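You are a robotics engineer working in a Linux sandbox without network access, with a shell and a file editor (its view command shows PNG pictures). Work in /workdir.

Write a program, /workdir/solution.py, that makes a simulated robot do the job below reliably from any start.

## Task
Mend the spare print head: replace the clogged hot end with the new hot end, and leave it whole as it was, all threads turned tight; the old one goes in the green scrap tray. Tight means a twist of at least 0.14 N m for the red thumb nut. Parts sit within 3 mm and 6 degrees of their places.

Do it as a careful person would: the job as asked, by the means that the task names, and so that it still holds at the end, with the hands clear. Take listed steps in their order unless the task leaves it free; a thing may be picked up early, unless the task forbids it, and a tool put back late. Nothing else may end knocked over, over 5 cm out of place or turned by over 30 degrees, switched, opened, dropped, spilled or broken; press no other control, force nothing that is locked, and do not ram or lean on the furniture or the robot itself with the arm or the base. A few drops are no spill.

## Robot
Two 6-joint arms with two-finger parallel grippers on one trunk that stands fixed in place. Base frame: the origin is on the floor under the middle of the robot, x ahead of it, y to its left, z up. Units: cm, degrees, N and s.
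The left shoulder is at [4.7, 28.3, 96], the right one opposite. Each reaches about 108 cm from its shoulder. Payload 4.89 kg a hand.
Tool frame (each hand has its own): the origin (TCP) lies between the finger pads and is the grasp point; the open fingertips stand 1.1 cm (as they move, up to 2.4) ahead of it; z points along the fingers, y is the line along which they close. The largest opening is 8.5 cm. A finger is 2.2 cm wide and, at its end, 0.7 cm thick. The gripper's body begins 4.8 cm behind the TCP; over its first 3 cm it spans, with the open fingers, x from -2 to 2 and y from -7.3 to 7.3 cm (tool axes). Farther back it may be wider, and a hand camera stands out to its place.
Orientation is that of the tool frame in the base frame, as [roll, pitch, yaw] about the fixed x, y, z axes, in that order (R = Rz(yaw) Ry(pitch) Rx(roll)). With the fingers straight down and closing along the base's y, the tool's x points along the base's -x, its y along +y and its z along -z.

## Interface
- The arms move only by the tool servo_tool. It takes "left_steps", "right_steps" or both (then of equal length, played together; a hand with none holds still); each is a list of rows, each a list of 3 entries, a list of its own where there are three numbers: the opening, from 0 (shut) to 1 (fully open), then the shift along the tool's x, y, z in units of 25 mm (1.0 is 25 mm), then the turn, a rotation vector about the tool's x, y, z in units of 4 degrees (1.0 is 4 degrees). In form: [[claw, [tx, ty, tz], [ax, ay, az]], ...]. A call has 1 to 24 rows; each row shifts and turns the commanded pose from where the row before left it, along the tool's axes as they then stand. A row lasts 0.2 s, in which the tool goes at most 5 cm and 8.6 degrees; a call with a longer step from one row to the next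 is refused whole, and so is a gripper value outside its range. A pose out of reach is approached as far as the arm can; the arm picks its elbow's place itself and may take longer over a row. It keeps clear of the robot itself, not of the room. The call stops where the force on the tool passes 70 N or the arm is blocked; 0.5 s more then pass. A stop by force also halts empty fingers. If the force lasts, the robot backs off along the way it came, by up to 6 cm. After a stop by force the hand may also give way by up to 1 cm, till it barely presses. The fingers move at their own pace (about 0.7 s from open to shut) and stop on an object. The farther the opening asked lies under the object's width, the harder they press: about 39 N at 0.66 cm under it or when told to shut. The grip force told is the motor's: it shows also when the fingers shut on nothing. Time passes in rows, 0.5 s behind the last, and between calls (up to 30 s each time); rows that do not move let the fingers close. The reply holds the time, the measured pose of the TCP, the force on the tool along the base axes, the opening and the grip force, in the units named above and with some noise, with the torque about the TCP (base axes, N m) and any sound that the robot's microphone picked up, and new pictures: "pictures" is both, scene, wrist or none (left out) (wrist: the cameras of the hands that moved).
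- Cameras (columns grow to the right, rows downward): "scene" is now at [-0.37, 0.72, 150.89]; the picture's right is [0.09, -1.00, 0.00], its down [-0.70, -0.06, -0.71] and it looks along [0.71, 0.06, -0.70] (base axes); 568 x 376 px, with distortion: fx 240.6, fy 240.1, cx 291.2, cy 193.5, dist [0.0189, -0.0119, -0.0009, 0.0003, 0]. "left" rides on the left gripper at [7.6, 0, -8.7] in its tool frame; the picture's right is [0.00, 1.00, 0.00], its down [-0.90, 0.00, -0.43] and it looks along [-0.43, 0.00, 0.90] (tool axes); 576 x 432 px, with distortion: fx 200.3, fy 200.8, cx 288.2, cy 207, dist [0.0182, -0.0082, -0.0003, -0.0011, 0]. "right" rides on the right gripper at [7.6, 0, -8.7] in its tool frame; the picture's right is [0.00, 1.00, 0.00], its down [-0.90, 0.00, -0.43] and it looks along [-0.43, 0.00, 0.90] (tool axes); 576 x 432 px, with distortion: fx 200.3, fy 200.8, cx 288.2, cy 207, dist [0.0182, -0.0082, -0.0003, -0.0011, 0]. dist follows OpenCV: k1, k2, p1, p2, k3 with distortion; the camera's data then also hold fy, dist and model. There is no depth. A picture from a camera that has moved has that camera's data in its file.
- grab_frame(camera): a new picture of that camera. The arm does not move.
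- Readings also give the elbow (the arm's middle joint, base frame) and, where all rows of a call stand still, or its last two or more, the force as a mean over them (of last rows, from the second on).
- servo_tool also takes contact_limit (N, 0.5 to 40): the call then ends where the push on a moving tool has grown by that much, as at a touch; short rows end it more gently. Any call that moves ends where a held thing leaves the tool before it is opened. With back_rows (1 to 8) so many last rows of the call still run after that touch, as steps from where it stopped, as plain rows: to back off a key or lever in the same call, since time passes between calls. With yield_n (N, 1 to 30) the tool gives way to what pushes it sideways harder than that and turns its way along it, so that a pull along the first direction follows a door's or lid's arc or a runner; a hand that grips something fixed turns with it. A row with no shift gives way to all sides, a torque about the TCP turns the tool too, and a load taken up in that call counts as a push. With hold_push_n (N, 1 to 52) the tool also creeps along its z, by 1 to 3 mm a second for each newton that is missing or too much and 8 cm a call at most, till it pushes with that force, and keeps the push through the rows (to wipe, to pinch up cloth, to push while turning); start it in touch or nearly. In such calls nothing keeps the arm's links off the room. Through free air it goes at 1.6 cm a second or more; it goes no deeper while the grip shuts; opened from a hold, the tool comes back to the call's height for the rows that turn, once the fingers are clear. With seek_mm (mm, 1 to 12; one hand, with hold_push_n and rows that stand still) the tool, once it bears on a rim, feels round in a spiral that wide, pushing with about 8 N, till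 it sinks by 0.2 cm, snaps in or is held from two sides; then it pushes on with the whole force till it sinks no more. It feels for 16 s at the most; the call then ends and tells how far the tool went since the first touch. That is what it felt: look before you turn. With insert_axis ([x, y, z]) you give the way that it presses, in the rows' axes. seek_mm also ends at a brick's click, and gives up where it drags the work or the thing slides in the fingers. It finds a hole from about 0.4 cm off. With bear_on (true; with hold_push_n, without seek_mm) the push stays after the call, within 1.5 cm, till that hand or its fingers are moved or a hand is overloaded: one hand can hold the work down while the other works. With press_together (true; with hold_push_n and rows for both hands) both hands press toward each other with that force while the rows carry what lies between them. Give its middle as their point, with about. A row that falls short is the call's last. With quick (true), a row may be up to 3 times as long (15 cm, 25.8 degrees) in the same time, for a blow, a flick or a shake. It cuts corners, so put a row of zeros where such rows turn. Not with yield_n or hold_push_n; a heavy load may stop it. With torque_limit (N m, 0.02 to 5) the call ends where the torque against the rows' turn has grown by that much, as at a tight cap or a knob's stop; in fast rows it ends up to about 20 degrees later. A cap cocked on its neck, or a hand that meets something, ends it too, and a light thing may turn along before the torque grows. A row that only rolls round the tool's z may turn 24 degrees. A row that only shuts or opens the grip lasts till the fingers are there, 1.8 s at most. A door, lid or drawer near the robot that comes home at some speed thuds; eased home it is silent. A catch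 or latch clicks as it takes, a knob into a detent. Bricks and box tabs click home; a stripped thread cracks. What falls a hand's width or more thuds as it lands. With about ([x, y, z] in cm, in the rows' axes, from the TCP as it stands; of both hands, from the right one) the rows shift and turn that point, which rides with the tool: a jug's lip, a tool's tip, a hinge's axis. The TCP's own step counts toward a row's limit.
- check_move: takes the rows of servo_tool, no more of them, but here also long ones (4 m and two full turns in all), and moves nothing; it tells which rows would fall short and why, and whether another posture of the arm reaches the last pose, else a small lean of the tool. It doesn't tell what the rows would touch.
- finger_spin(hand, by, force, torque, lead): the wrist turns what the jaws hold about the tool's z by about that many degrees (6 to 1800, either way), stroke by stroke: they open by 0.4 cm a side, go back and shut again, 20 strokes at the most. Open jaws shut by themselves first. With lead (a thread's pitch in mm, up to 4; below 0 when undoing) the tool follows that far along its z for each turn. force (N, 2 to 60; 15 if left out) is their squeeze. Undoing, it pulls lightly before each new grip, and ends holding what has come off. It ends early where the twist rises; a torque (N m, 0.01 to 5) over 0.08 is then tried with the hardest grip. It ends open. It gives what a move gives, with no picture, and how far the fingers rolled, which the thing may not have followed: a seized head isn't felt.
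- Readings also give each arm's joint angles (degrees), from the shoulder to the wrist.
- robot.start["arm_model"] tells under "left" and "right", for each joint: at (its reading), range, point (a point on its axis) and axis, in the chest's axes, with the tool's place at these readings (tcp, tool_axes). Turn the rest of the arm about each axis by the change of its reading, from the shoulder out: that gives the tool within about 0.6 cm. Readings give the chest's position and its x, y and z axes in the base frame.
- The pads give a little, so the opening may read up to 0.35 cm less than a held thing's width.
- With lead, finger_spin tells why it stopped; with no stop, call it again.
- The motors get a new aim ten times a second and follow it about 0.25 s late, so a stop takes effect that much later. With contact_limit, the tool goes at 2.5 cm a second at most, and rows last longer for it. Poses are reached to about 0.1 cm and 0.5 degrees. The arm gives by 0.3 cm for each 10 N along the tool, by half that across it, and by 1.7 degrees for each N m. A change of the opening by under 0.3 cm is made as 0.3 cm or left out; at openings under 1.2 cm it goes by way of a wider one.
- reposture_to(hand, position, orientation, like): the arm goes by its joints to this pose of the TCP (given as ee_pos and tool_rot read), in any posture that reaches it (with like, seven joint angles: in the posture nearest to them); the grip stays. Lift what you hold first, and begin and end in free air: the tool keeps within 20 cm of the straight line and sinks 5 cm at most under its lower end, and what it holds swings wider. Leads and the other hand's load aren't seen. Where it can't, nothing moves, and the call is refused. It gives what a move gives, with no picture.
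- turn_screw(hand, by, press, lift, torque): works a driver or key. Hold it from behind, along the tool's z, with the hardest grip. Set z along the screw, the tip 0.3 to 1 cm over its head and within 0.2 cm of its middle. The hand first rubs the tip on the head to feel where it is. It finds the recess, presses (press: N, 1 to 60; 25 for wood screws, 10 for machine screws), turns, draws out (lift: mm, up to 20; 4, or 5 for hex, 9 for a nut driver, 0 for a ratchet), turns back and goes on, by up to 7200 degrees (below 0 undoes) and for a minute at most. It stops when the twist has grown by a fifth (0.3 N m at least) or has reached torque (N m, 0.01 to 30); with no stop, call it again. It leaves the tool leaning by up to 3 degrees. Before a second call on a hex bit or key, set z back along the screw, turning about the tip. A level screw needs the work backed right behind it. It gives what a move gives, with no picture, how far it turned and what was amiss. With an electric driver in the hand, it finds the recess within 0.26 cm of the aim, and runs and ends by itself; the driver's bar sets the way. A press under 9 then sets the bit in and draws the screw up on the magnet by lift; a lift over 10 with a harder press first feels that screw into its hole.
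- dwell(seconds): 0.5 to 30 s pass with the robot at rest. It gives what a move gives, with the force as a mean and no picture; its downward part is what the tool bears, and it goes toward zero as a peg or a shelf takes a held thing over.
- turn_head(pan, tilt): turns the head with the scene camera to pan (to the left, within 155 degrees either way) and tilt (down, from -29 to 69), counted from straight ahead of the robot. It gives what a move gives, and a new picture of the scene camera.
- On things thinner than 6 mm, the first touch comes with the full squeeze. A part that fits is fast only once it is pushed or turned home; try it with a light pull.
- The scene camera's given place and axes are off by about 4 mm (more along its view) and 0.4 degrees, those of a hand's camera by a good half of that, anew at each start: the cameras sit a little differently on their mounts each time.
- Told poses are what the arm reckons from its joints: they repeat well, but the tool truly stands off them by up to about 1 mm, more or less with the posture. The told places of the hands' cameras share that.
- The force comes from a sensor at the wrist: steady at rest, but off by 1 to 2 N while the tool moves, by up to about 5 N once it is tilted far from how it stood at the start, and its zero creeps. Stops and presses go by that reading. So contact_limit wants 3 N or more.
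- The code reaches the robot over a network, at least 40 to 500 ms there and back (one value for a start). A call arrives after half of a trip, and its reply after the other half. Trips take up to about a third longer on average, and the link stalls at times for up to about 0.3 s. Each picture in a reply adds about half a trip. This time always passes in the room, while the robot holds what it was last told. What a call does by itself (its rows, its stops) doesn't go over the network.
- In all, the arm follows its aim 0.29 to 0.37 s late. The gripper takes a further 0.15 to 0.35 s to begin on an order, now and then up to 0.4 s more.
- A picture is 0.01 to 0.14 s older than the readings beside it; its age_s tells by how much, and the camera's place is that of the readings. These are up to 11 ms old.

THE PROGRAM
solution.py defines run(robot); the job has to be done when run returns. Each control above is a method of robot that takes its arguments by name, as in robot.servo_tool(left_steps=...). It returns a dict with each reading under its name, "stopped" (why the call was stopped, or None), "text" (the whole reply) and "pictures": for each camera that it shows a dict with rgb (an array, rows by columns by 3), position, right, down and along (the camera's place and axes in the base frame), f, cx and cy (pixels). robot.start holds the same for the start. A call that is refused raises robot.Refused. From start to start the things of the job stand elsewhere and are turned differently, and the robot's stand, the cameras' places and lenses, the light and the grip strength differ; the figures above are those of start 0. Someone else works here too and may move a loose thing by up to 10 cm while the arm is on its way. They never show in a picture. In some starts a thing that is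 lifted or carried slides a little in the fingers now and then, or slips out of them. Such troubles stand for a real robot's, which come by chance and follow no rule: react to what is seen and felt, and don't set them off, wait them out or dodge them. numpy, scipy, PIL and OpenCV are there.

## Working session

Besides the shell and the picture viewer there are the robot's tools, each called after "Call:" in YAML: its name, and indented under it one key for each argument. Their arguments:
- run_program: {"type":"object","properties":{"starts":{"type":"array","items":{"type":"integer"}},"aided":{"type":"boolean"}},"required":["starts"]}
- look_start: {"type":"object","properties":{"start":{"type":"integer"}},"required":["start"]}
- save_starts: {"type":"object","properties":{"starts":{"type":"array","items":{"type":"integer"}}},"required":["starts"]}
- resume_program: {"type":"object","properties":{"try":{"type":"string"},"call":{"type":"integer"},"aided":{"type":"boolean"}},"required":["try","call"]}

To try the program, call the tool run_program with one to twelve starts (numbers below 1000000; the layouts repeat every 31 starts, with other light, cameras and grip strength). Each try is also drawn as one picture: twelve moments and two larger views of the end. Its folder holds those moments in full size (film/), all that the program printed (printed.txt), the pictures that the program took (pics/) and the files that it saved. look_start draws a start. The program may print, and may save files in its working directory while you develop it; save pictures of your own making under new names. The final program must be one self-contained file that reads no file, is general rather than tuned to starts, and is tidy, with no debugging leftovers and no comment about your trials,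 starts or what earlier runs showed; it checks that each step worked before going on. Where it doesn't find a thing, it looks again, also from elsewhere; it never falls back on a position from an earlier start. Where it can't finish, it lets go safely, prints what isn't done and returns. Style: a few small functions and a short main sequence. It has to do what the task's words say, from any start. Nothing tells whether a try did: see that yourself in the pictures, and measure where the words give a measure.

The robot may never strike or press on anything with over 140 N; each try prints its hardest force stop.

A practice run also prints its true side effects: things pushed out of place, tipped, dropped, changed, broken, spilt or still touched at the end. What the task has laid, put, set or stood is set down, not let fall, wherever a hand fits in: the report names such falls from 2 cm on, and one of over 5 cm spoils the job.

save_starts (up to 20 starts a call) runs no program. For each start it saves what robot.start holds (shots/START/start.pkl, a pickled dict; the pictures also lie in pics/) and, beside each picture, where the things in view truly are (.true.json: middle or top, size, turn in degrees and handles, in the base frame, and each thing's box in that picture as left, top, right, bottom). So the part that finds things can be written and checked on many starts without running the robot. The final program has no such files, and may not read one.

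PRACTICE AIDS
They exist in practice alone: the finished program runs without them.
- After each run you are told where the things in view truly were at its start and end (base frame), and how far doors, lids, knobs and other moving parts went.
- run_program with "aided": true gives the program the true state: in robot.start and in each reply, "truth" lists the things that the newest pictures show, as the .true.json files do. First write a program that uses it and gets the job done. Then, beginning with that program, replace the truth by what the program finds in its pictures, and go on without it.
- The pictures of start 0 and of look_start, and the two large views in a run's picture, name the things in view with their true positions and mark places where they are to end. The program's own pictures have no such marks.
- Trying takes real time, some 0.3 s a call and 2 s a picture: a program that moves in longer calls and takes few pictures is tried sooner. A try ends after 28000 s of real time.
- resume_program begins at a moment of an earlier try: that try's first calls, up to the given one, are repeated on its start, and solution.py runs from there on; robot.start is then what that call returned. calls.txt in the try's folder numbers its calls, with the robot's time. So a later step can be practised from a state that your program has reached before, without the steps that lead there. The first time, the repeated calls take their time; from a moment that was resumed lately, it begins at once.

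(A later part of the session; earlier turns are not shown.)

```bash
cd /workdir; grep -v "^    \[\]" runs/017_start0/printed.txt | cut -c1-220 | sed "s/{'name.*}//" | grep -v "^    \['stopped in row [0-9]* (right hand): the torque grew by the amount asked; the commanded pose is now the measured one'\]"
```

```text
807.4 None [72.18, -7.32, 88.31] [179.9, -0.1, -128.0] [-2.0, 0.6, 0.3] [-0.16, -0.06, 0.05] 2.2 38.5
809.2 None [72.19, -7.32, 88.33] [179.9, -0.1, -27.9] [0.7, 0.4, -1.5] [-0.03, 0.1, -0.02] 2.2 39.0
 [-64.0, -158.0, 27.0]
lim 0.04 y0 -27.8 m0 0.01
821.8 None [72.19, -7.35, 88.47] [179.9, 0.4, -99.7] [-2.4, -1.7, 15.0] [-0.08, 0.24, 0.03] 2.2 38.8
 [-64.0, 129.0, 27.0]
lim 0.08 y0 -99.8 m0 0.01
829.3 stopped in row 3 (right hand): the torque grew by the amount [72.26, -7.29, 88.03] [-179.7, -0.3, -102.2] [-0.2, 0.3, 0.6] [0.01, 0.04, -0.03] 2.2 39.0
 [-63.0, 127.0, 27.0]
lim 0.12 y0 -102.1 m0 0.01
836.7 stopped in row 6 (right hand): the torque grew by the amount [72.28, -7.32, 88.46] [180.0, 0.3, -121.8] [-0.2, 0.6, 1.2] [-0.06, 0.07, -0.13] 2.2 38.7
 [-63.0, 107.0, 27.0]
lim 0.16 y0 -121.4 m0 0.01
843.7 stopped in row 3 (right hand): the torque grew by the amount [72.29, -7.31, 88.45] [-179.9, 0.0, -126.5] [-0.8, 0.6, 0.0] [-0.07, -0.06, -0.15] 2.2 38.6
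 [-63.0, 102.0, 27.0]
lim 0.2 y0 -126.3 m0 -0.01
850.0 stopped in row 3 (right hand): the torque grew by the amount [72.18, -7.32, 88.42] [-179.9, 0.0, -128.2] [1.3, 0.3, -0.1] [-0.05, 0.08, -0.14] 2.2 39.0
 [-64.0, 97.0, 27.0]
lim 0.25 y0 -128.0 m0 0.06
856.6 stopped in row 3 (right hand): the torque grew by the amount [72.27, -7.29, 88.53] [-179.8, 0.2, -133.1] [-0.1, 0.2, 0.8] [-0.03, 0.01, -0.12] 2.2 38.6
 [-63.0, 91.0, 27.0]
lim -0.1 y0 -132.9 m0 0.08
862.9 stopped in row 4 (right hand): the torque grew by the amount [72.22, -7.24, 88.32] [-179.9, 0.1, -127.0] [-0.5, 1.0, -0.4] [0.0, 0.21, 0.25] 2.13 38.7
 [-64.0, 90.0, 27.0]
lim -0.14 y0 -127.2 m0 0.03
869.2 stopped in row 3 (right hand): the torque grew by the amount [72.23, -7.3, 88.52] [179.9, 0.2, -125.8] [-0.8, 0.6, 0.1] [-0.06, 0.08, 0.29] 2.13 38.5
 [-64.0, 90.0, 27.0]
lim -0.18 y0 -126.3 m0 0.04
875.5 stopped in row 3 (right hand): the torque grew by the amount [72.2, -7.29, 88.42] [-179.8, 0.1, -124.6] [-0.2, 0.7, -0.1] [-0.04, 0.05, 0.27] 2.13 38.6
 [-65.0, 92.0, 27.0]
lim 0.25 y0 -125.3 m0 -0.01
881.9 stopped in row 3 (right hand): the torque grew by the amount [72.29, -7.27, 88.52] [180.0, 0.1, -127.2] [0.7, 0.6, -0.5] [0.0, 0.05, -0.25] 2.13 38.9
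 [-64.0, 89.0, 27.0]
lim 0.3 y0 -126.3 m0 -0.03
888.5 stopped in row 3 (right hand): the torque grew by the amount [72.23, -7.27, 88.48] [-179.7, 0.2, -129.7] [0.4, 0.2, -0.3] [-0.07, 0.03, -0.25] 2.13 38.9
 [-64.0, 87.0, 27.0]
lim 0.35 y0 -129.0 m0 0.01
895.1 stopped in row 3 (right hand): the torque grew by the amount [72.25, -7.28, 88.45] [-179.8, 0.1, -133.3] [-0.3, 0.4, 0.6] [0.01, 0.0, -0.2] 2.13 38.5
 [-64.0, 84.0, 27.0]
lim 0.4 y0 -133.1 m0 0.0
901.6 stopped in row 3 (right hand): the torque grew by the amount [72.27, -7.27, 88.4] [-179.7, 0.1, -138.9] [0.4, 0.0, 0.2] [0.0, 0.08, -0.15] 2.17 38.8
 [-64.0, 79.0, 27.0]
lim 0.5 y0 -138.8 m0 0.07
912.7 None [72.29, -7.43, 88.01] [179.7, 0.4, 150.0] [-4.7, -4.8, 15.4] [-0.12, 0.0, 0.26] 2.13 38.7
 [-64.0, 76.0, 27.0]
lim 0.6 y0 257.8 m0 -0.01
928.9 stopped in row 18 (right hand): the held thing left the tool [72.05, -7.09, 86.85] [-179.9, -0.7, -173.0] [0.3, 0.2, -0.4] [-0.02, 0.05, 0.0] 0.0 31.7
    ['stopped in row 18 (right hand): the held thing left the tool; the commanded pose is now the measured one']
 [-64.0, 55.0, 27.0]
lim 0.8 y0 -65.0 m0 0.0
941.1 None [72.31, -7.31, 82.41] [-179.8, 0.1, -137.1] [-3.1, 0.7, 13.5] [-0.06, 0.15, 0.11] 0.0 31.6
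 [-71.0, 48.0, 27.0]
```

```bash
cd /workdir; ls; ls dev runs; cat dev/base.py dev/dbg.py dev/geo.py
```

```text
dev
pics
runs
shots
solution.py
start0
summ.py
dev:
base.py
dbg.py
explore1.py
explore2.py
explore3.py
explore4.py
explore5.py
explore6.py
explore7.py
explore8.py
geo.py
meas1.py
mont.py
reach.py

runs:
003_start1
004_start0
005_start0
006_start0
007_start0
008_start0
009_start0
010_start0
011_start0
012_start0
013_start1
014_start0
015_start0
016_start0
017_start0
import numpy as np, cv2, pickle
from scipy.spatial.transform import Rotation as Rot

def rz(deg): return Rot.from_euler('z', deg, degrees=True).as_matrix()
def down(yaw, lean=0.0):
    return rz(yaw) @ np.diag([1., -1., -1.]) @ Rot.from_euler('y', lean, degrees=True).as_matrix()

class Arm:
    def __init__(s, robot, side):
        s.robot, s.side = robot, side
        s.take(robot.start); s.claw = min(1.0, s.width/8.5); s.sync()
    def sync(s): s.P,s.Q=s.p.copy(),s.R.copy()
    def take(s, r):
        s.r = r
        s.p = np.array(r[s.side+'_ee_pos'], float)
        s.R = Rot.from_euler('xyz', r[s.side+'_tool_rot'], degrees=True).as_matrix()
        s.width = r[s.side+'_width']; s.force = np.array(r[s.side+'_force']); s.moment=np.array(r[s.side+'_moment'])
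        return r
    def rows(s, p, R, step=4.0, turn=8.0, claw=None):
        rv = Rot.from_matrix(s.Q.T @ R).as_rotvec(degrees=True)
        d = np.asarray(p, float) - s.P
        n = max(1, int(np.ceil(np.linalg.norm(d)/step)), int(np.ceil(np.linalg.norm(rv)/turn)))
        out = []; Rk = s.Q
        for k in range(n):
            out.append([s.claw, (Rk.T @ d / n / 2.5).tolist(), (rv/n/4).tolist()])
            Rk = Rk @ Rot.from_rotvec(rv/n, degrees=True).as_matrix()
        return out
    def servo(s, rows, **kw):
        r=s.take(s.robot.servo_tool(**{s.side+'_steps': rows}, **kw))
        for c,t,w in rows:
            s.P=s.P+s.Q@np.array(t)*2.5; s.Q=s.Q@Rot.from_rotvec(np.array(w)*4,degrees=True).as_matrix()
        if r['stopped'] or 'hold_push_n' in kw or np.linalg.norm(s.P-s.p)>0.4: s.sync()
        return r
    def move(s, p, R=None, step=4.0, turn=8.0, opening=None, **kw):
        if opening is not None: s.claw = opening/8.5
        rows = s.rows(p, s.Q if R is None else R, step, turn)
        for i in range(0, len(rows), 24):
            r = s.servo(rows[i:i+24], **kw)
            if r['stopped']: break
        return r
def still(a,n=3,opening=None,**kw):
    if opening is not None: a.claw=opening/8.5
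    return a.servo([[a.claw,[0,0,0],[0,0,0]]]*n,**kw)
def show(r,names=('red thumb nut','spare print head','fan shroud'),side='right'):
    if 'time' in r:
        print(r['time'],str(r['stopped'])[:60],r[side+'_ee_pos'],r[side+'_tool_rot'],r[side+'_force'],r[side+'_moment'],r[side+'_width'],r[side+'_grasp_force'])
        L=r['text'].split('\n')
        print('   ',[l for l in L if not l.startswith(('left_','right_','chest','head pan','time','right joints','left joints'))])
    else:
        print('      ','; '.join(f"{t['name'][-6:]} {t['centre']} {t['yaw']} {t['tilt']}" for t in r.get('truth',[]) if t['name'] in names and 'centre' in t))
import json,cv2,numpy as np
from scipy.optimize import least_squares
from scipy.spatial.transform import Rotation as Rot
def load(path):
    c=json.load(open(path+'.json')); c['rgb']=cv2.imread(path+'.png')[:,:,::-1].copy()
    for k in ('position','right','down','along','dist'): c[k]=np.array(c[k],float)
    return c
def frame(c,cal=None):
    R=np.array([c['right'],c['down'],c['along']]).T
    u,_,v=np.linalg.svd(R); R=u@v; p=c['position']
    if cal is not None: p=p+R@cal[:3]; R=R@Rot.from_rotvec(cal[3:6],degrees=True).as_matrix()
    return p,R
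def proj(c,X,cal=None):
    p,R=frame(c,cal); q=(np.asarray(X,float)-p)@R
    x,y=q[...,0]/q[...,2],q[...,1]/q[...,2]; r2=x*x+y*y; k1,k2,p1,p2,k3=c['dist']
    d=1+k1*r2+k2*r2*r2
    return np.stack([c['cx']+c['f']*(x*d+2*p1*x*y+p2*(r2+2*x*x)),c['cy']+c['fy']*(y*d+p1*(r2+2*y*y)+2*p2*x*y)],-1)
def ray(c,uv,cal=None):
    p,R=frame(c,cal)
    K=np.array([[c['f'],0,c['cx']],[0,c['fy'],c['cy']],[0,0,1]])
    n=cv2.undistortPoints(np.array(uv,float).reshape(-1,1,2),K,c['dist']).reshape(-1,2)
    return p,np.c_[n,np.ones(len(n))]@R.T
def onz(c,uv,z,cal=None):
    p,d=ray(c,uv,cal); return p+d*((z-p[2])/d[:,2])[:,None]
def rz(deg): return Rot.from_euler('z', deg, degrees=True).as_matrix()
def ortho(c,o,yaw,z,half=(9,7),res=0.02,cal=None):
    xs=np.arange(-half[0],half[0]+1e-6,res); ys=np.arange(half[1],-half[1]-1e-6,-res)
    X,Y=np.meshgrid(xs,ys); P=np.stack([X,Y,np.zeros_like(X)],-1)@rz(yaw).T+[o[0],o[1],z]
    uv=proj(c,P,cal).astype(np.float32)
    return cv2.remap(c['rgb'],uv[...,0],uv[...,1],cv2.INTER_CUBIC)
def grid(im,half,res,step=1):
    im=im.copy()
    for x in np.arange(-np.floor(half[0]),half[0]+1e-6,step):
        for y in np.arange(-np.floor(half[1]),half[1]+1e-6,step):
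            cv2.circle(im,(int(round((x+half[0])/res)),int(round((half[1]-y)/res))),2 if (x and y) else 3,(0,255,0) if (x and y) else (255,0,255),-1)
    return im
```

```bash
cd /workdir; cat dev/explore7.py; cat dev/reach.py; cat summ.py; python summ.py | head -80
```

```text
def run(robot):
    np.set_printoptions(precision=2,suppress=True)
    N=('spare print head','red thumb nut')
    a = Arm(robot,'right')
    def snap():
        r=robot.grab_frame(camera='right'); print([t for t in r['truth'] if t['name'] in N][1], [t['yaw'] for t in r['truth'] if t['name'] in N])
    n=np.array([72.2,-7.31,0])
    # back off first
    show(still(a,1,0))
    show(a.servo([[0,[0,0,0],[0,0,-5]]]*5)); snap()
    y=np.degrees(np.arctan2(a.R[1,0],a.R[0,0]))
    for lim,sg in [(0.04,1),(0.08,1),(0.12,1),(0.16,1),(0.2,1),(0.25,1),(0.1,-1),(0.14,-1),(0.18,-1),(0.25,1),(0.3,1),(0.35,1),(0.4,1),(0.5,1),(0.6,1),(0.8,1)]:
        still(a,1,3.0); a.sync()
        y=np.degrees(np.arctan2(a.R[1,0],a.R[0,0]))
        if (y+100)%360>180 and (y+100)%360<300 or 30<y<120: y+=108
        a.move(n+[0,0,88.5],down(y))
        still(a,1,0)
        still(a,3,hold_push_n=15,bear_on=True); m0=a.moment[2]
        r=a.servo([[0,[0,0,0],[0,0,sg*1.0]]]*18,hold_push_n=15,torque_limit=lim)
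        print('lim',lim*sg,'y0',round(y,1),'m0',m0); show(r); snap()
import json,pickle,numpy as np
d=pickle.load(open('shots/0/start.pkl','rb'))
m=d['arm_model']['right']
P=np.array(m['point']);A=np.array(m['axis'])
def perp(v,a): return v-a*(v@a)
print(np.linalg.norm(perp(P[3]-P[1],A[1])),np.linalg.norm(perp(P[4]-P[3],A[1])),np.linalg.norm(perp(P[6]-P[4],A[1])*[1,1,0]),(np.array(m['tcp'])-P[0])@A[1], P[4][2]-m['tcp'][2])
def margin(side,p,z):
    b=np.array([6,42*side]); r=np.linalg.norm(np.array(p[:2])-b)
    h=z+24.2-96
    return np.hypot(np.sqrt(81.7**2-h*h)+10,13.4)-r
for s in range(31):
    T={};nuts=[]
    for c in ['scene','left','right']:
        for t in json.load(open(f'shots/{s}/pics/000_{c}.true.json'))['things']:
            if 'centre' not in t: continue
            if t['name']=='red thumb nut' and t['centre'] not in nuts: nuts.append(t['centre'])
            T.setdefault(t['name'],t)
    o=f'{s:2d} '
    for side in (-1,1):
        o+=' | '+('R' if side<0 else 'L')+' nuts %5.1f %5.1f new %5.1f tray %5.1f'%(margin(side,nuts[0],90),margin(side,nuts[1],90),margin(side,T['new hot end']['centre'],83),margin(side,T['green scrap tray']['centre'],84) if 'green scrap tray' in T else 99)
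    print(o)
import json,pickle
for s in range(31):
    T={}
    nuts=[]
    for c in ['scene','left','right']:
        for t in json.load(open(f'shots/{s}/pics/000_{c}.true.json'))['things']:
            if 'centre' not in t: continue
            if t['name']=='red thumb nut':
                if t['centre'] not in nuts: nuts.append(t['centre'])
            T.setdefault(t['name'],t)
    d=pickle.load(open(f'shots/{s}/start.pkl','rb'))
    print(s,d['head pan, tilt'],d['left_ee_pos'],d['right_ee_pos'], d['pictures']['left']['f'], d['pictures']['left']['rgb'].shape)
    for n in ['spare print head','fan shroud','clogged hot end','new hot end','green scrap tray']:
        t=T.get(n)
        print('   ',n,t and (t['centre'],t['size'],t['yaw']))
    print('    nuts',nuts)
    print('    others',[k for k in T if k not in ['spare print head','fan shroud','clogged hot end','new hot end','green scrap tray','red thumb nut']])
0 [5.0, 44.5] [54.32, 24.05, 110.91] [63.48, -32.97, 111.48] 200.3 (432, 576, 3)
    spare print head ([74.9, -3.9, 83.0], [13.7, 10.4, 6.0], -62.0)
    fan shroud ([75.7, -5.4, 83.6], [4.2, 9.4, 4.0], -62.0)
    clogged hot end ([75.9, -5.9, 83.0], [6.2, 2.4, 2.2], -62.0)
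    new hot end ([87.7, -9.8, 81.1], [6.2, 2.4, 2.2], 175.0)
    green scrap tray ([61.5, 11.3, 81.1], [12.0, 10.0, 2.2], -45.0)
    nuts [[72.5, -7.1, 85.7], [78.8, -3.7, 85.7]]
    others ['cross screwdriver', 'red spare gear', 'blue spare gear', 'yellow spare gear', 'yellow filament offcut', 'dryer heat dial', 'wiping cloth', 'printed case lid']
1 [2.3, 43.1] [52.53, 19.43, 112.53] [51.65, -21.76, 108.3] 200.3 (432, 576, 3)
    spare print head ([76.8, 1.1, 83.0], [13.7, 10.4, 6.0], -38.0)
    fan shroud ([78.1, 0.1, 83.6], [4.2, 9.4, 4.0], -38.0)
    clogged hot end ([78.6, -0.3, 83.0], [6.2, 2.4, 2.2], -38.0)
    new hot end ([92.1, -16.0, 81.1], [6.2, 2.4, 2.2], 43.0)
    green scrap tray ([65.1, 14.8, 81.1], [12.0, 10.0, 2.2], -45.0)
    nuts [[75.9, -2.7, 85.7], [80.3, 2.9, 85.7]]
    others ['cross screwdriver', 'red spare gear', 'yellow spare gear', 'blue spare gear']
2 [3.8, 43.8] [60.16, 33.23, 110.89] [53.46, -16.97, 115.71] 200.3 (432, 576, 3)
    spare print head ([81.2, 6.0, 83.0], [13.7, 10.4, 6.0], -43.0)
    fan shroud ([82.4, 4.9, 83.6], [4.2, 9.4, 4.0], -43.0)
    clogged hot end ([82.9, 4.5, 83.0], [6.2, 2.4, 2.2], -43.0)
    new hot end ([79.8, -8.0, 81.1], [6.2, 2.4, 2.2], -108.0)
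    green scrap tray ([61.5, 18.4, 81.1], [12.0, 10.0, 2.2], -45.0)
    nuts [[80.0, 2.2, 85.7], [84.9, 7.5, 85.7]]
    others ['cross screwdriver', 'red spare gear', 'blue spare gear', 'yellow spare gear', 'dryer heat dial', 'printed case lid', 'wiping cloth', 'dryer start button']
3 [0.8, 41.2] [59.3, 23.63, 108.71] [60.54, -37.1, 112.41] 200.3 (432, 576, 3)
    spare print head ([81.0, -7.6, 83.0], [13.7, 10.4, 6.0], -17.0)
    fan shroud ([82.6, -8.1, 83.6], [4.2, 9.4, 4.0], -17.0)
    clogged hot end ([83.1, -8.3, 83.0], [6.2, 2.4, 2.2], -17.0)
    new hot end ([89.3, 2.8, 81.1], [6.2, 2.4, 2.2], -87.0)
    green scrap tray ([72.1, 7.8, 81.1], [12.0, 10.0, 2.2], -45.0)
    nuts [[81.5, -11.5, 85.7], [83.6, -4.7, 85.7]]
    others ['cross screwdriver', 'red spare gear', 'wiping cloth', 'blue spare gear', 'yellow filament offcut', 'yellow spare gear']
4 [-4.9, 30.5] [55.5, 28.21, 110.04] [46.37, -9.92, 115.57] 200.3 (432, 576, 3)
    spare print head ([81.5, 10.6, 83.0], [13.7, 10.4, 6.0], 20.0)
    fan shroud ([83.1, 11.1, 83.6], [4.2, 9.4, 4.0], 20.0)
    clogged hot end ([83.6, 11.3, 83.0], [6.2, 2.4, 2.2], 20.0)
    new hot end ([74.0, 0.9, 81.1], [6.2, 2.4, 2.2], -46.0)
    green scrap tray ([65.1, 21.9, 81.1], [12.0, 10.0, 2.2], -45.0)
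    nuts [[84.3, 7.7, 85.7], [81.9, 14.5, 85.7]]
    others ['cross screwdriver', 'red spare gear', 'yellow spare gear', 'blue spare gear', 'printed case lid']
5 [1.6, 35.5] [57.45, 17.58, 107.6] [53.72, -30.89, 106.35] 200.3 (432, 576, 3)
    spare print head ([87.9, -9.1, 83.0], [13.7, 10.4, 6.0], -60.0)
    fan shroud ([88.7, -10.5, 83.6], [4.2, 9.4, 4.0], -60.0)
    clogged hot end ([89.0, -11.1, 83.0], [6.2, 2.4, 2.2], -60.0)
    new hot end ([74.8, -11.8, 81.1], [6.2, 2.4, 2.2], 171.0)
    green scrap tray ([68.6, 4.3, 81.1], [12.0, 10.0, 2.2], -45.0)
    nuts [[85.6, -12.3, 85.7], [91.9, -8.8, 85.7]]
    others ['cross screwdriver', 'red spare gear', 'blue spare gear', 'yellow spare gear', 'yellow filament offcut', 'wiping cloth']
6 [0.2, 31.8] [54.22, 14.31, 113.23] [57.57, -30.33, 114.87] 200.3 (432, 576, 3)
    spare print head ([79.1, -8.0, 83.0], [13.7, 10.4, 6.0], -16.0)
    fan shroud ([80.7, -8.4, 83.6], [4.2, 9.4, 4.0], -16.0)
    clogged hot end ([81.3, -8.6, 83.0], [6.2, 2.4, 2.2], -16.0)
    new hot end ([94.2, -12.0, 81.1], [6.2, 2.4, 2.2], -6.0)
    green scrap tray ([65.1, 7.8, 81.1], [12.0, 10.0, 2.2], -45.0)
    nuts [[79.8, -11.9, 85.7], [81.7, -5.0, 85.7]]
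    others ['cross screwdriver', 'red spare gear', 'yellow spare gear', 'blue spare gear', 'yellow filament offcut']
7 [7.2, 40.7] [66.85, 22.31, 106.46] [50.56, -24.11, 108.33] 200.3 (432, 576, 3)
    spare print head ([81.9, -8.2, 83.0], [13.7, 10.4, 6.0], -49.0)
    fan shroud ([83.0, -9.4, 83.6], [4.2, 9.4, 4.0], -49.0)
    clogged hot end ([83.4, -9.9, 83.0], [6.2, 2.4, 2.2], -49.0)
    new hot end ([98.6, -17.0, 81.1], [6.2, 2.4, 2.2], 180.0)
    green scrap tray ([68.6, 4.2, 81.1], [12.0, 10.0, 2.2], -45.0)
    nuts [[80.3, -11.8, 85.7], [85.7, -7.1, 85.7]]
    others ['cross screwdriver', 'red spare gear', 'blue spare gear', 'yellow spare gear', 'dryer heat dial', 'wiping cloth', 'printed case lid', 'dryer start button']
8 [1.5, 34.0] [51.86, 21.28, 115.33] [58.36, -28.21, 107.24] 200.3 (432, 576, 3)
    spare print head ([85.3, -8.0, 83.0], [13.7, 10.4, 6.0], -40.0)
    fan shroud ([86.5, -9.1, 83.6], [4.2, 9.4, 4.0], -40.0)
    clogged hot end None
    new hot end ([95.2, -21.9, 81.1], [6.2, 2.4, 2.2], -6.0)
    green scrap tray ([65.1, 7.8, 81.1], [12.0, 10.0, 2.2], -45.0)
    nuts [[84.2, -11.8, 85.7], [88.8, -6.3, 85.7]]
    others ['cross screwdriver', 'red spare gear', 'wiping cloth']
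9 [1.0, 42.2] [51.01, 23.24, 115.84] [57.55, -18.99, 106.32] 200.3 (432, 576, 3)
    spare print head ([82.6, 3.7, 83.0], [13.7, 10.4, 6.0], -50.0)
    fan shroud ([83.6, 2.5, 83.6], [4.2, 9.4, 4.0], -50.0)
    clogged hot end None
    new hot end ([95.5, -9.6, 81.1], [6.2, 2.4, 2.2], -176.0)
    green scrap tray ([65.1, 14.8, 81.1], [12.0, 10.0, 2.2], -45.0)
    nuts [[80.9, 0.2, 85.7], [86.4, 4.8, 85.7]]
    others ['cross screwdriver', 'red spare gear']Traceback (most recent call last):
  File "/workdir/summ.py", line 17, in <module>
    print('    others',[k for k in T if k not in ['spare print head','fan shroud','clogged hot end','new hot end','green scrap tray','red thumb nut']])
    ~~~~~^^^^^^^^^^^^^^^^^^^^^^^^^^^^^^^^^^^^^^^^^^^^^^^^^^^^^^^^^^^^^^^^^^^^^^^^^^^^^^^^^^^^^^^^^^^^^^^^^^^^^^^^^^^^^^^^^^^^^^^^^^^^^^^^^^^^^^^^^^^^^^
BrokenPipeError: [Errno 32] Broken pipe
```

```bash
cd /workdir; cat dev/mont.py; python dev/reach.py; python dev/mont.py shots/{0,3,5,7,9,15}/pics/000_scene.png -c 3 -o /tmp/m.png; python dev/mont.py shots/{0,3,5,7,9,15}/pics/000_right.png -c 3 -o /tmp/m2.png
```

```text
import sys,cv2,numpy as np
def mont(files,out,cols=3,crop=None,scale=1.0):
    ims=[]
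    for f in files:
        im=cv2.imread(f) if isinstance(f,str) else f
        if crop: im=im[crop[1]:crop[3],crop[0]:crop[2]]
        if scale!=1: im=cv2.resize(im,None,fx=scale,fy=scale,interpolation=cv2.INTER_CUBIC if scale>1 else cv2.INTER_AREA)
        im=im.copy()
        if isinstance(f,str): cv2.putText(im,f.split('/')[-1][:-4],(3,14),0,0.5,(0,255,255),1)
        ims.append(im)
    h=max(i.shape[0] for i in ims); w=max(i.shape[1] for i in ims)
    rows=(len(ims)+cols-1)//cols
    M=np.zeros((rows*h,cols*w,3),np.uint8)
    for k,i in enumerate(ims): M[k//cols*h:k//cols*h+i.shape[0],k%cols*w:k%cols*w+i.shape[1]]=i
    cv2.imwrite(out,M)
if __name__=='__main__':
    import argparse
    p=argparse.ArgumentParser();p.add_argument('files',nargs='+');p.add_argument('-o',default='/tmp/m.png');p.add_argument('-c',type=int,default=3);p.add_argument('--crop');p.add_argument('-s',type=float,default=1)
    a=p.parse_args(); mont(a.files,a.o,a.c,a.crop and [int(x) for x in a.crop.split(',')],a.s)
42.50203784857116 39.203910515190266 9.998887194421844 13.405255999999998 24.2
 0  | R nuts  15.5   8.4 new   4.1 tray  14.8 | L nuts   8.0   4.7 new  -4.8 tray  28.3
 1  | R nuts  10.5   3.8 new   2.0 tray   9.8 | L nuts   7.7   6.7 new -11.9 tray  26.7
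 2  | R nuts   4.4  -2.5 new  10.7 tray   9.7 | L nuts   6.6   4.5 new   2.8 tray  31.5
 3  | R nuts   9.2   4.5 new  -2.7 tray   9.0 | L nuts  -1.9   0.1 new  -0.2 tray  17.3
 4  | R nuts  -2.1  -4.0 new  11.5 tray   4.7 | L nuts   5.2   9.9 new  12.5 tray  29.3
 5  | R nuts   5.7  -1.4 new  16.8 tray  13.9 | L nuts  -5.7  -9.2 new   4.6 tray  18.7
 6  | R nuts  10.9   6.4 new  -1.3 tray  14.5 | L nuts  -0.7   1.5 new -11.5 tray  23.5
 7  | R nuts  10.4   3.6 new  -4.0 tray  14.0 | L nuts  -1.1  -3.0 new -17.9 tray  18.6
 8  | R nuts   6.8   0.5 new   0.5 tray  14.5 | L nuts  -4.3  -5.2 new -17.8 tray  23.5
 9  | R nuts   4.7  -2.4 new  -3.3 tray   9.8 | L nuts   4.9   2.1 new -11.4 tray  26.7
10  | R nuts   8.1   1.1 new  -0.7 tray   9.6 | L nuts   2.3   0.0 new -11.4 tray  22.0
11  | R nuts   6.7  -0.3 new   0.9 tray   4.0 | L nuts  -1.0  -3.2 new -12.1 tray  15.6
12  | R nuts   8.0   2.3 new  -4.9 tray   9.0 | L nuts  -1.2  -0.6 new -12.9 tray  17.3
13  | R nuts  12.1   7.1 new   4.1 tray  14.8 | L nuts   7.6   9.8 new  -2.7 tray  28.3
14  | R nuts  15.5   9.3 new   7.4 tray  14.5 | L nuts   5.4  -1.0 new -15.3 tray  23.5
15  | R nuts  15.2   9.6 new  29.2 tray  99.0 | L nuts  12.1  13.9 new  25.0 tray  99.0
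16  | R nuts   9.9   3.0 new  21.0 tray  14.8 | L nuts   9.3   8.2 new  15.1 tray  28.3
17  | R nuts  11.9   5.0 new  19.5 tray  14.8 | L nuts   8.9   7.1 new  14.0 tray  28.3
18  | R nuts   9.0   2.5 new  -2.2 tray   9.0 | L nuts  -3.2  -4.5 new   1.8 tray  17.3
19  | R nuts  12.7   5.5 new  -3.4 tray  14.8 | L nuts   5.0   2.0 new -15.3 tray  28.3
20  | R nuts   7.7   0.7 new  -1.0 tray   9.0 | L nuts   0.3  -2.0 new -13.1 tray  17.3
21  | R nuts  12.0   9.2 new   8.4 tray  19.6 | L nuts  -9.7  -5.9 new   6.9 tray  24.6
22  | R nuts  10.5   3.3 new  11.0 tray  14.5 | L nuts   5.6   2.0 new  -8.9 tray  23.5
23  | R nuts  -0.3  -5.2 new  -5.6 tray   4.8 | L nuts   3.0   4.6 new -11.2 tray  24.9
24  | R nuts  10.8   5.0 new  14.2 tray  14.8 | L nuts   5.9   6.9 new  -3.3 tray  28.3
25  | R nuts  11.0   3.9 new  21.7 tray  18.9 | L nuts  -2.2  -5.0 new   4.2 tray  19.7
26  | R nuts  18.7  11.8 new   5.9 tray  14.8 | L nuts  12.3  11.4 new  19.2 tray  33.1
27  | R nuts  -1.1  -7.5 new -10.2 tray  -0.3 | L nuts   9.0   8.1 new  -5.4 tray  27.0
28  | R nuts  15.7   9.0 new  -2.3 tray  14.8 | L nuts   8.7   7.7 new -17.8 tray  28.3
29  | R nuts   4.6  -0.1 new   3.8 tray  14.0 | L nuts  -7.5  -5.9 new -19.8 tray  18.6
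30  | R nuts  -0.7  -7.6 new   4.0 tray   4.8 | L nuts   5.9   3.4 new   0.9 tray  24.9
```

View /tmp/m.png

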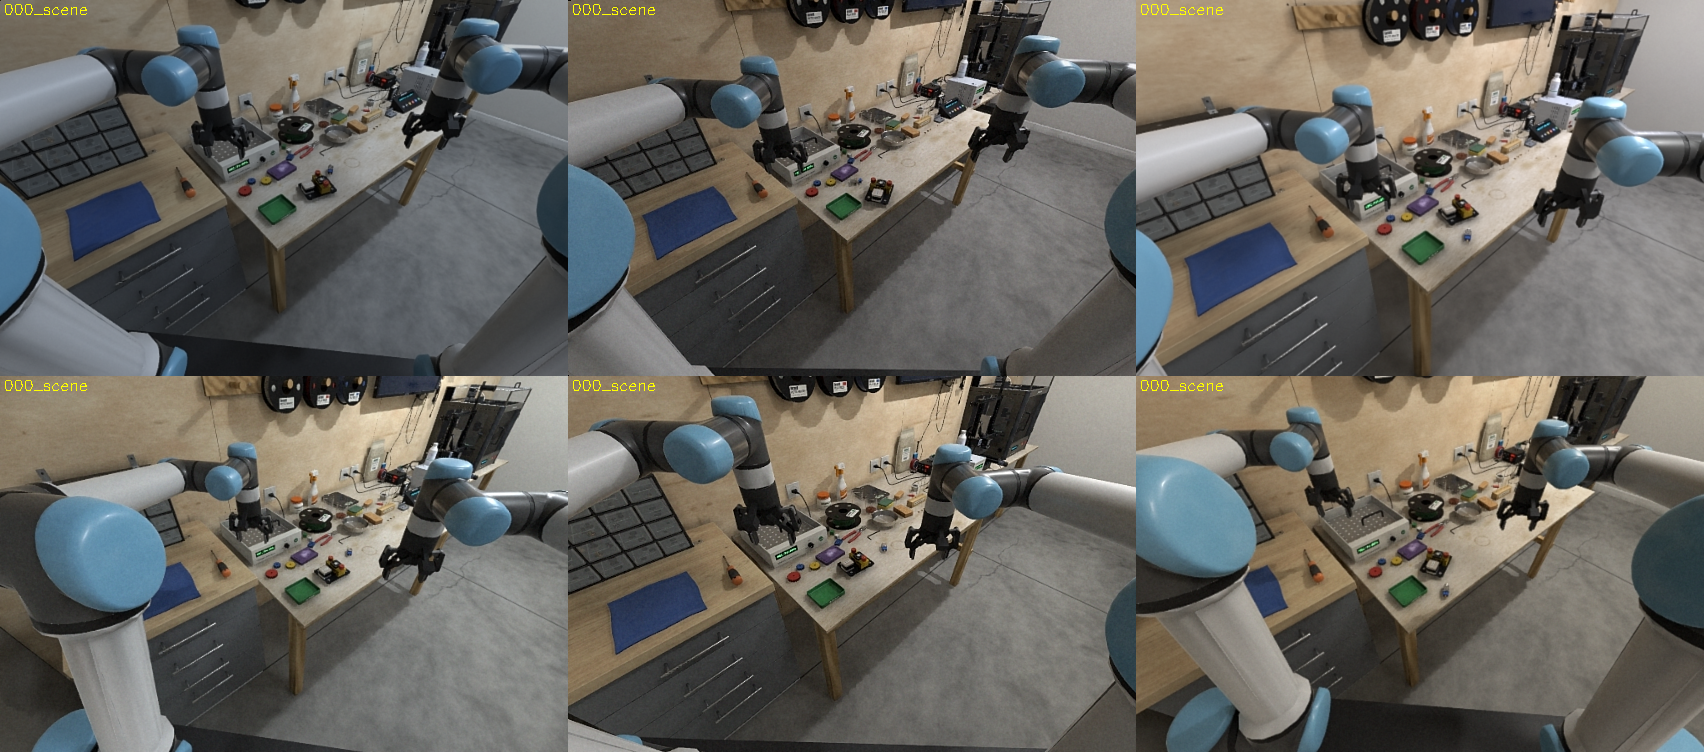

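View /tmp/m2.png

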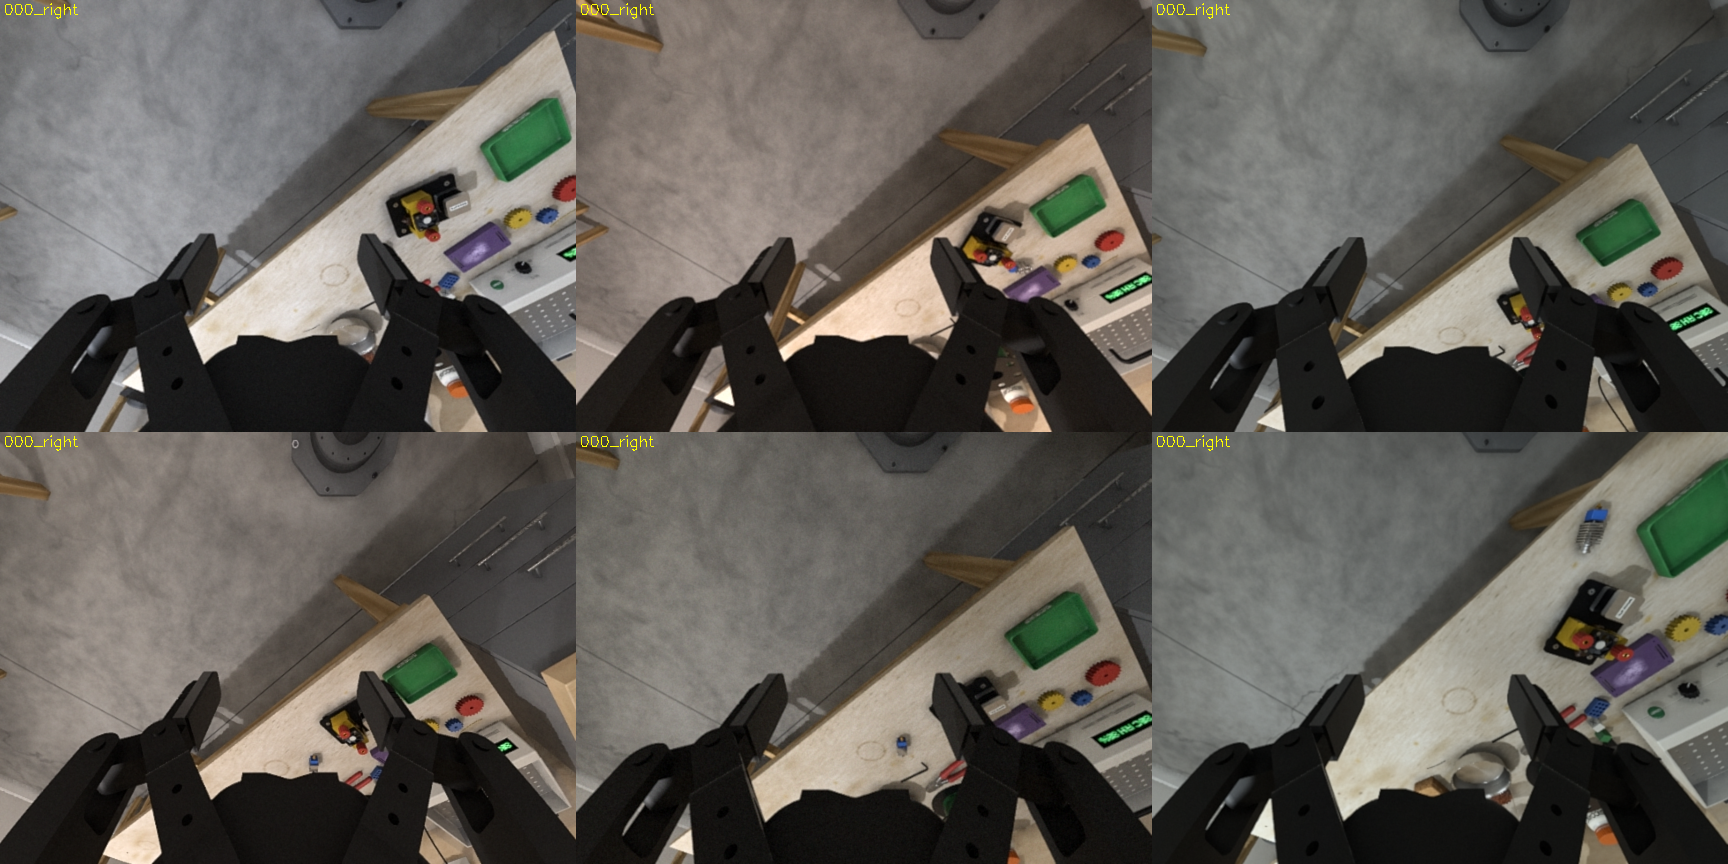

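```bash
cd /workdir; for r in 004 008 009 010 011 012; do echo $r; ls runs/${r}_start0/pics | grep png | tr '\n' ' '; echo; done; python dev/mont.py $(ls runs/004_start0/pics/*right.png | head -12) -c 3 -o /tmp/m.png; cat runs/004_start0/pics/002_right.json
```

```text
004
000_left.png 000_right.png 000_scene.png 004_right.png 009_right.png 014_right.png 019_right.png 024_right.png 029_right.png 034_right.png 039_right.png 043_right.png 049_right.png 054_right.png 
008
131_right.png 140_right.png 142_right.png 145_right.png 147_right.png 151_right.png 155_right.png 159_right.png 163_right.png 168_right.png 172_right.png 176_right.png 180_right.png 
009
147_right.png 149_right.png 152_right.png 156_right.png 160_right.png 165_right.png 169_right.png 173_right.png 177_right.png 181_right.png 
010
184_right.png 188_right.png 190_right.png 193_right.png 198_right.png 202_right.png 206_right.png 210_right.png 214_right.png 219_right.png 223_right.png 227_right.png 229_right.png 231_right.png 233_right.png 
011
269_right.png 272_right.png 274_right.png 279_right.png 281_right.png 283_right.png 318_right.png 320_right.png 323_right.png 325_right.png 328_right.png 330_right.png 
012
364_right.png 368_right.png 375_right.png 381_right.png 387_right.png 393_right.png 400_right.png 406_right.png 412_right.png 419_right.png 439_right.png cat: runs/004_start0/pics/002_right.json: No such file or directory
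```

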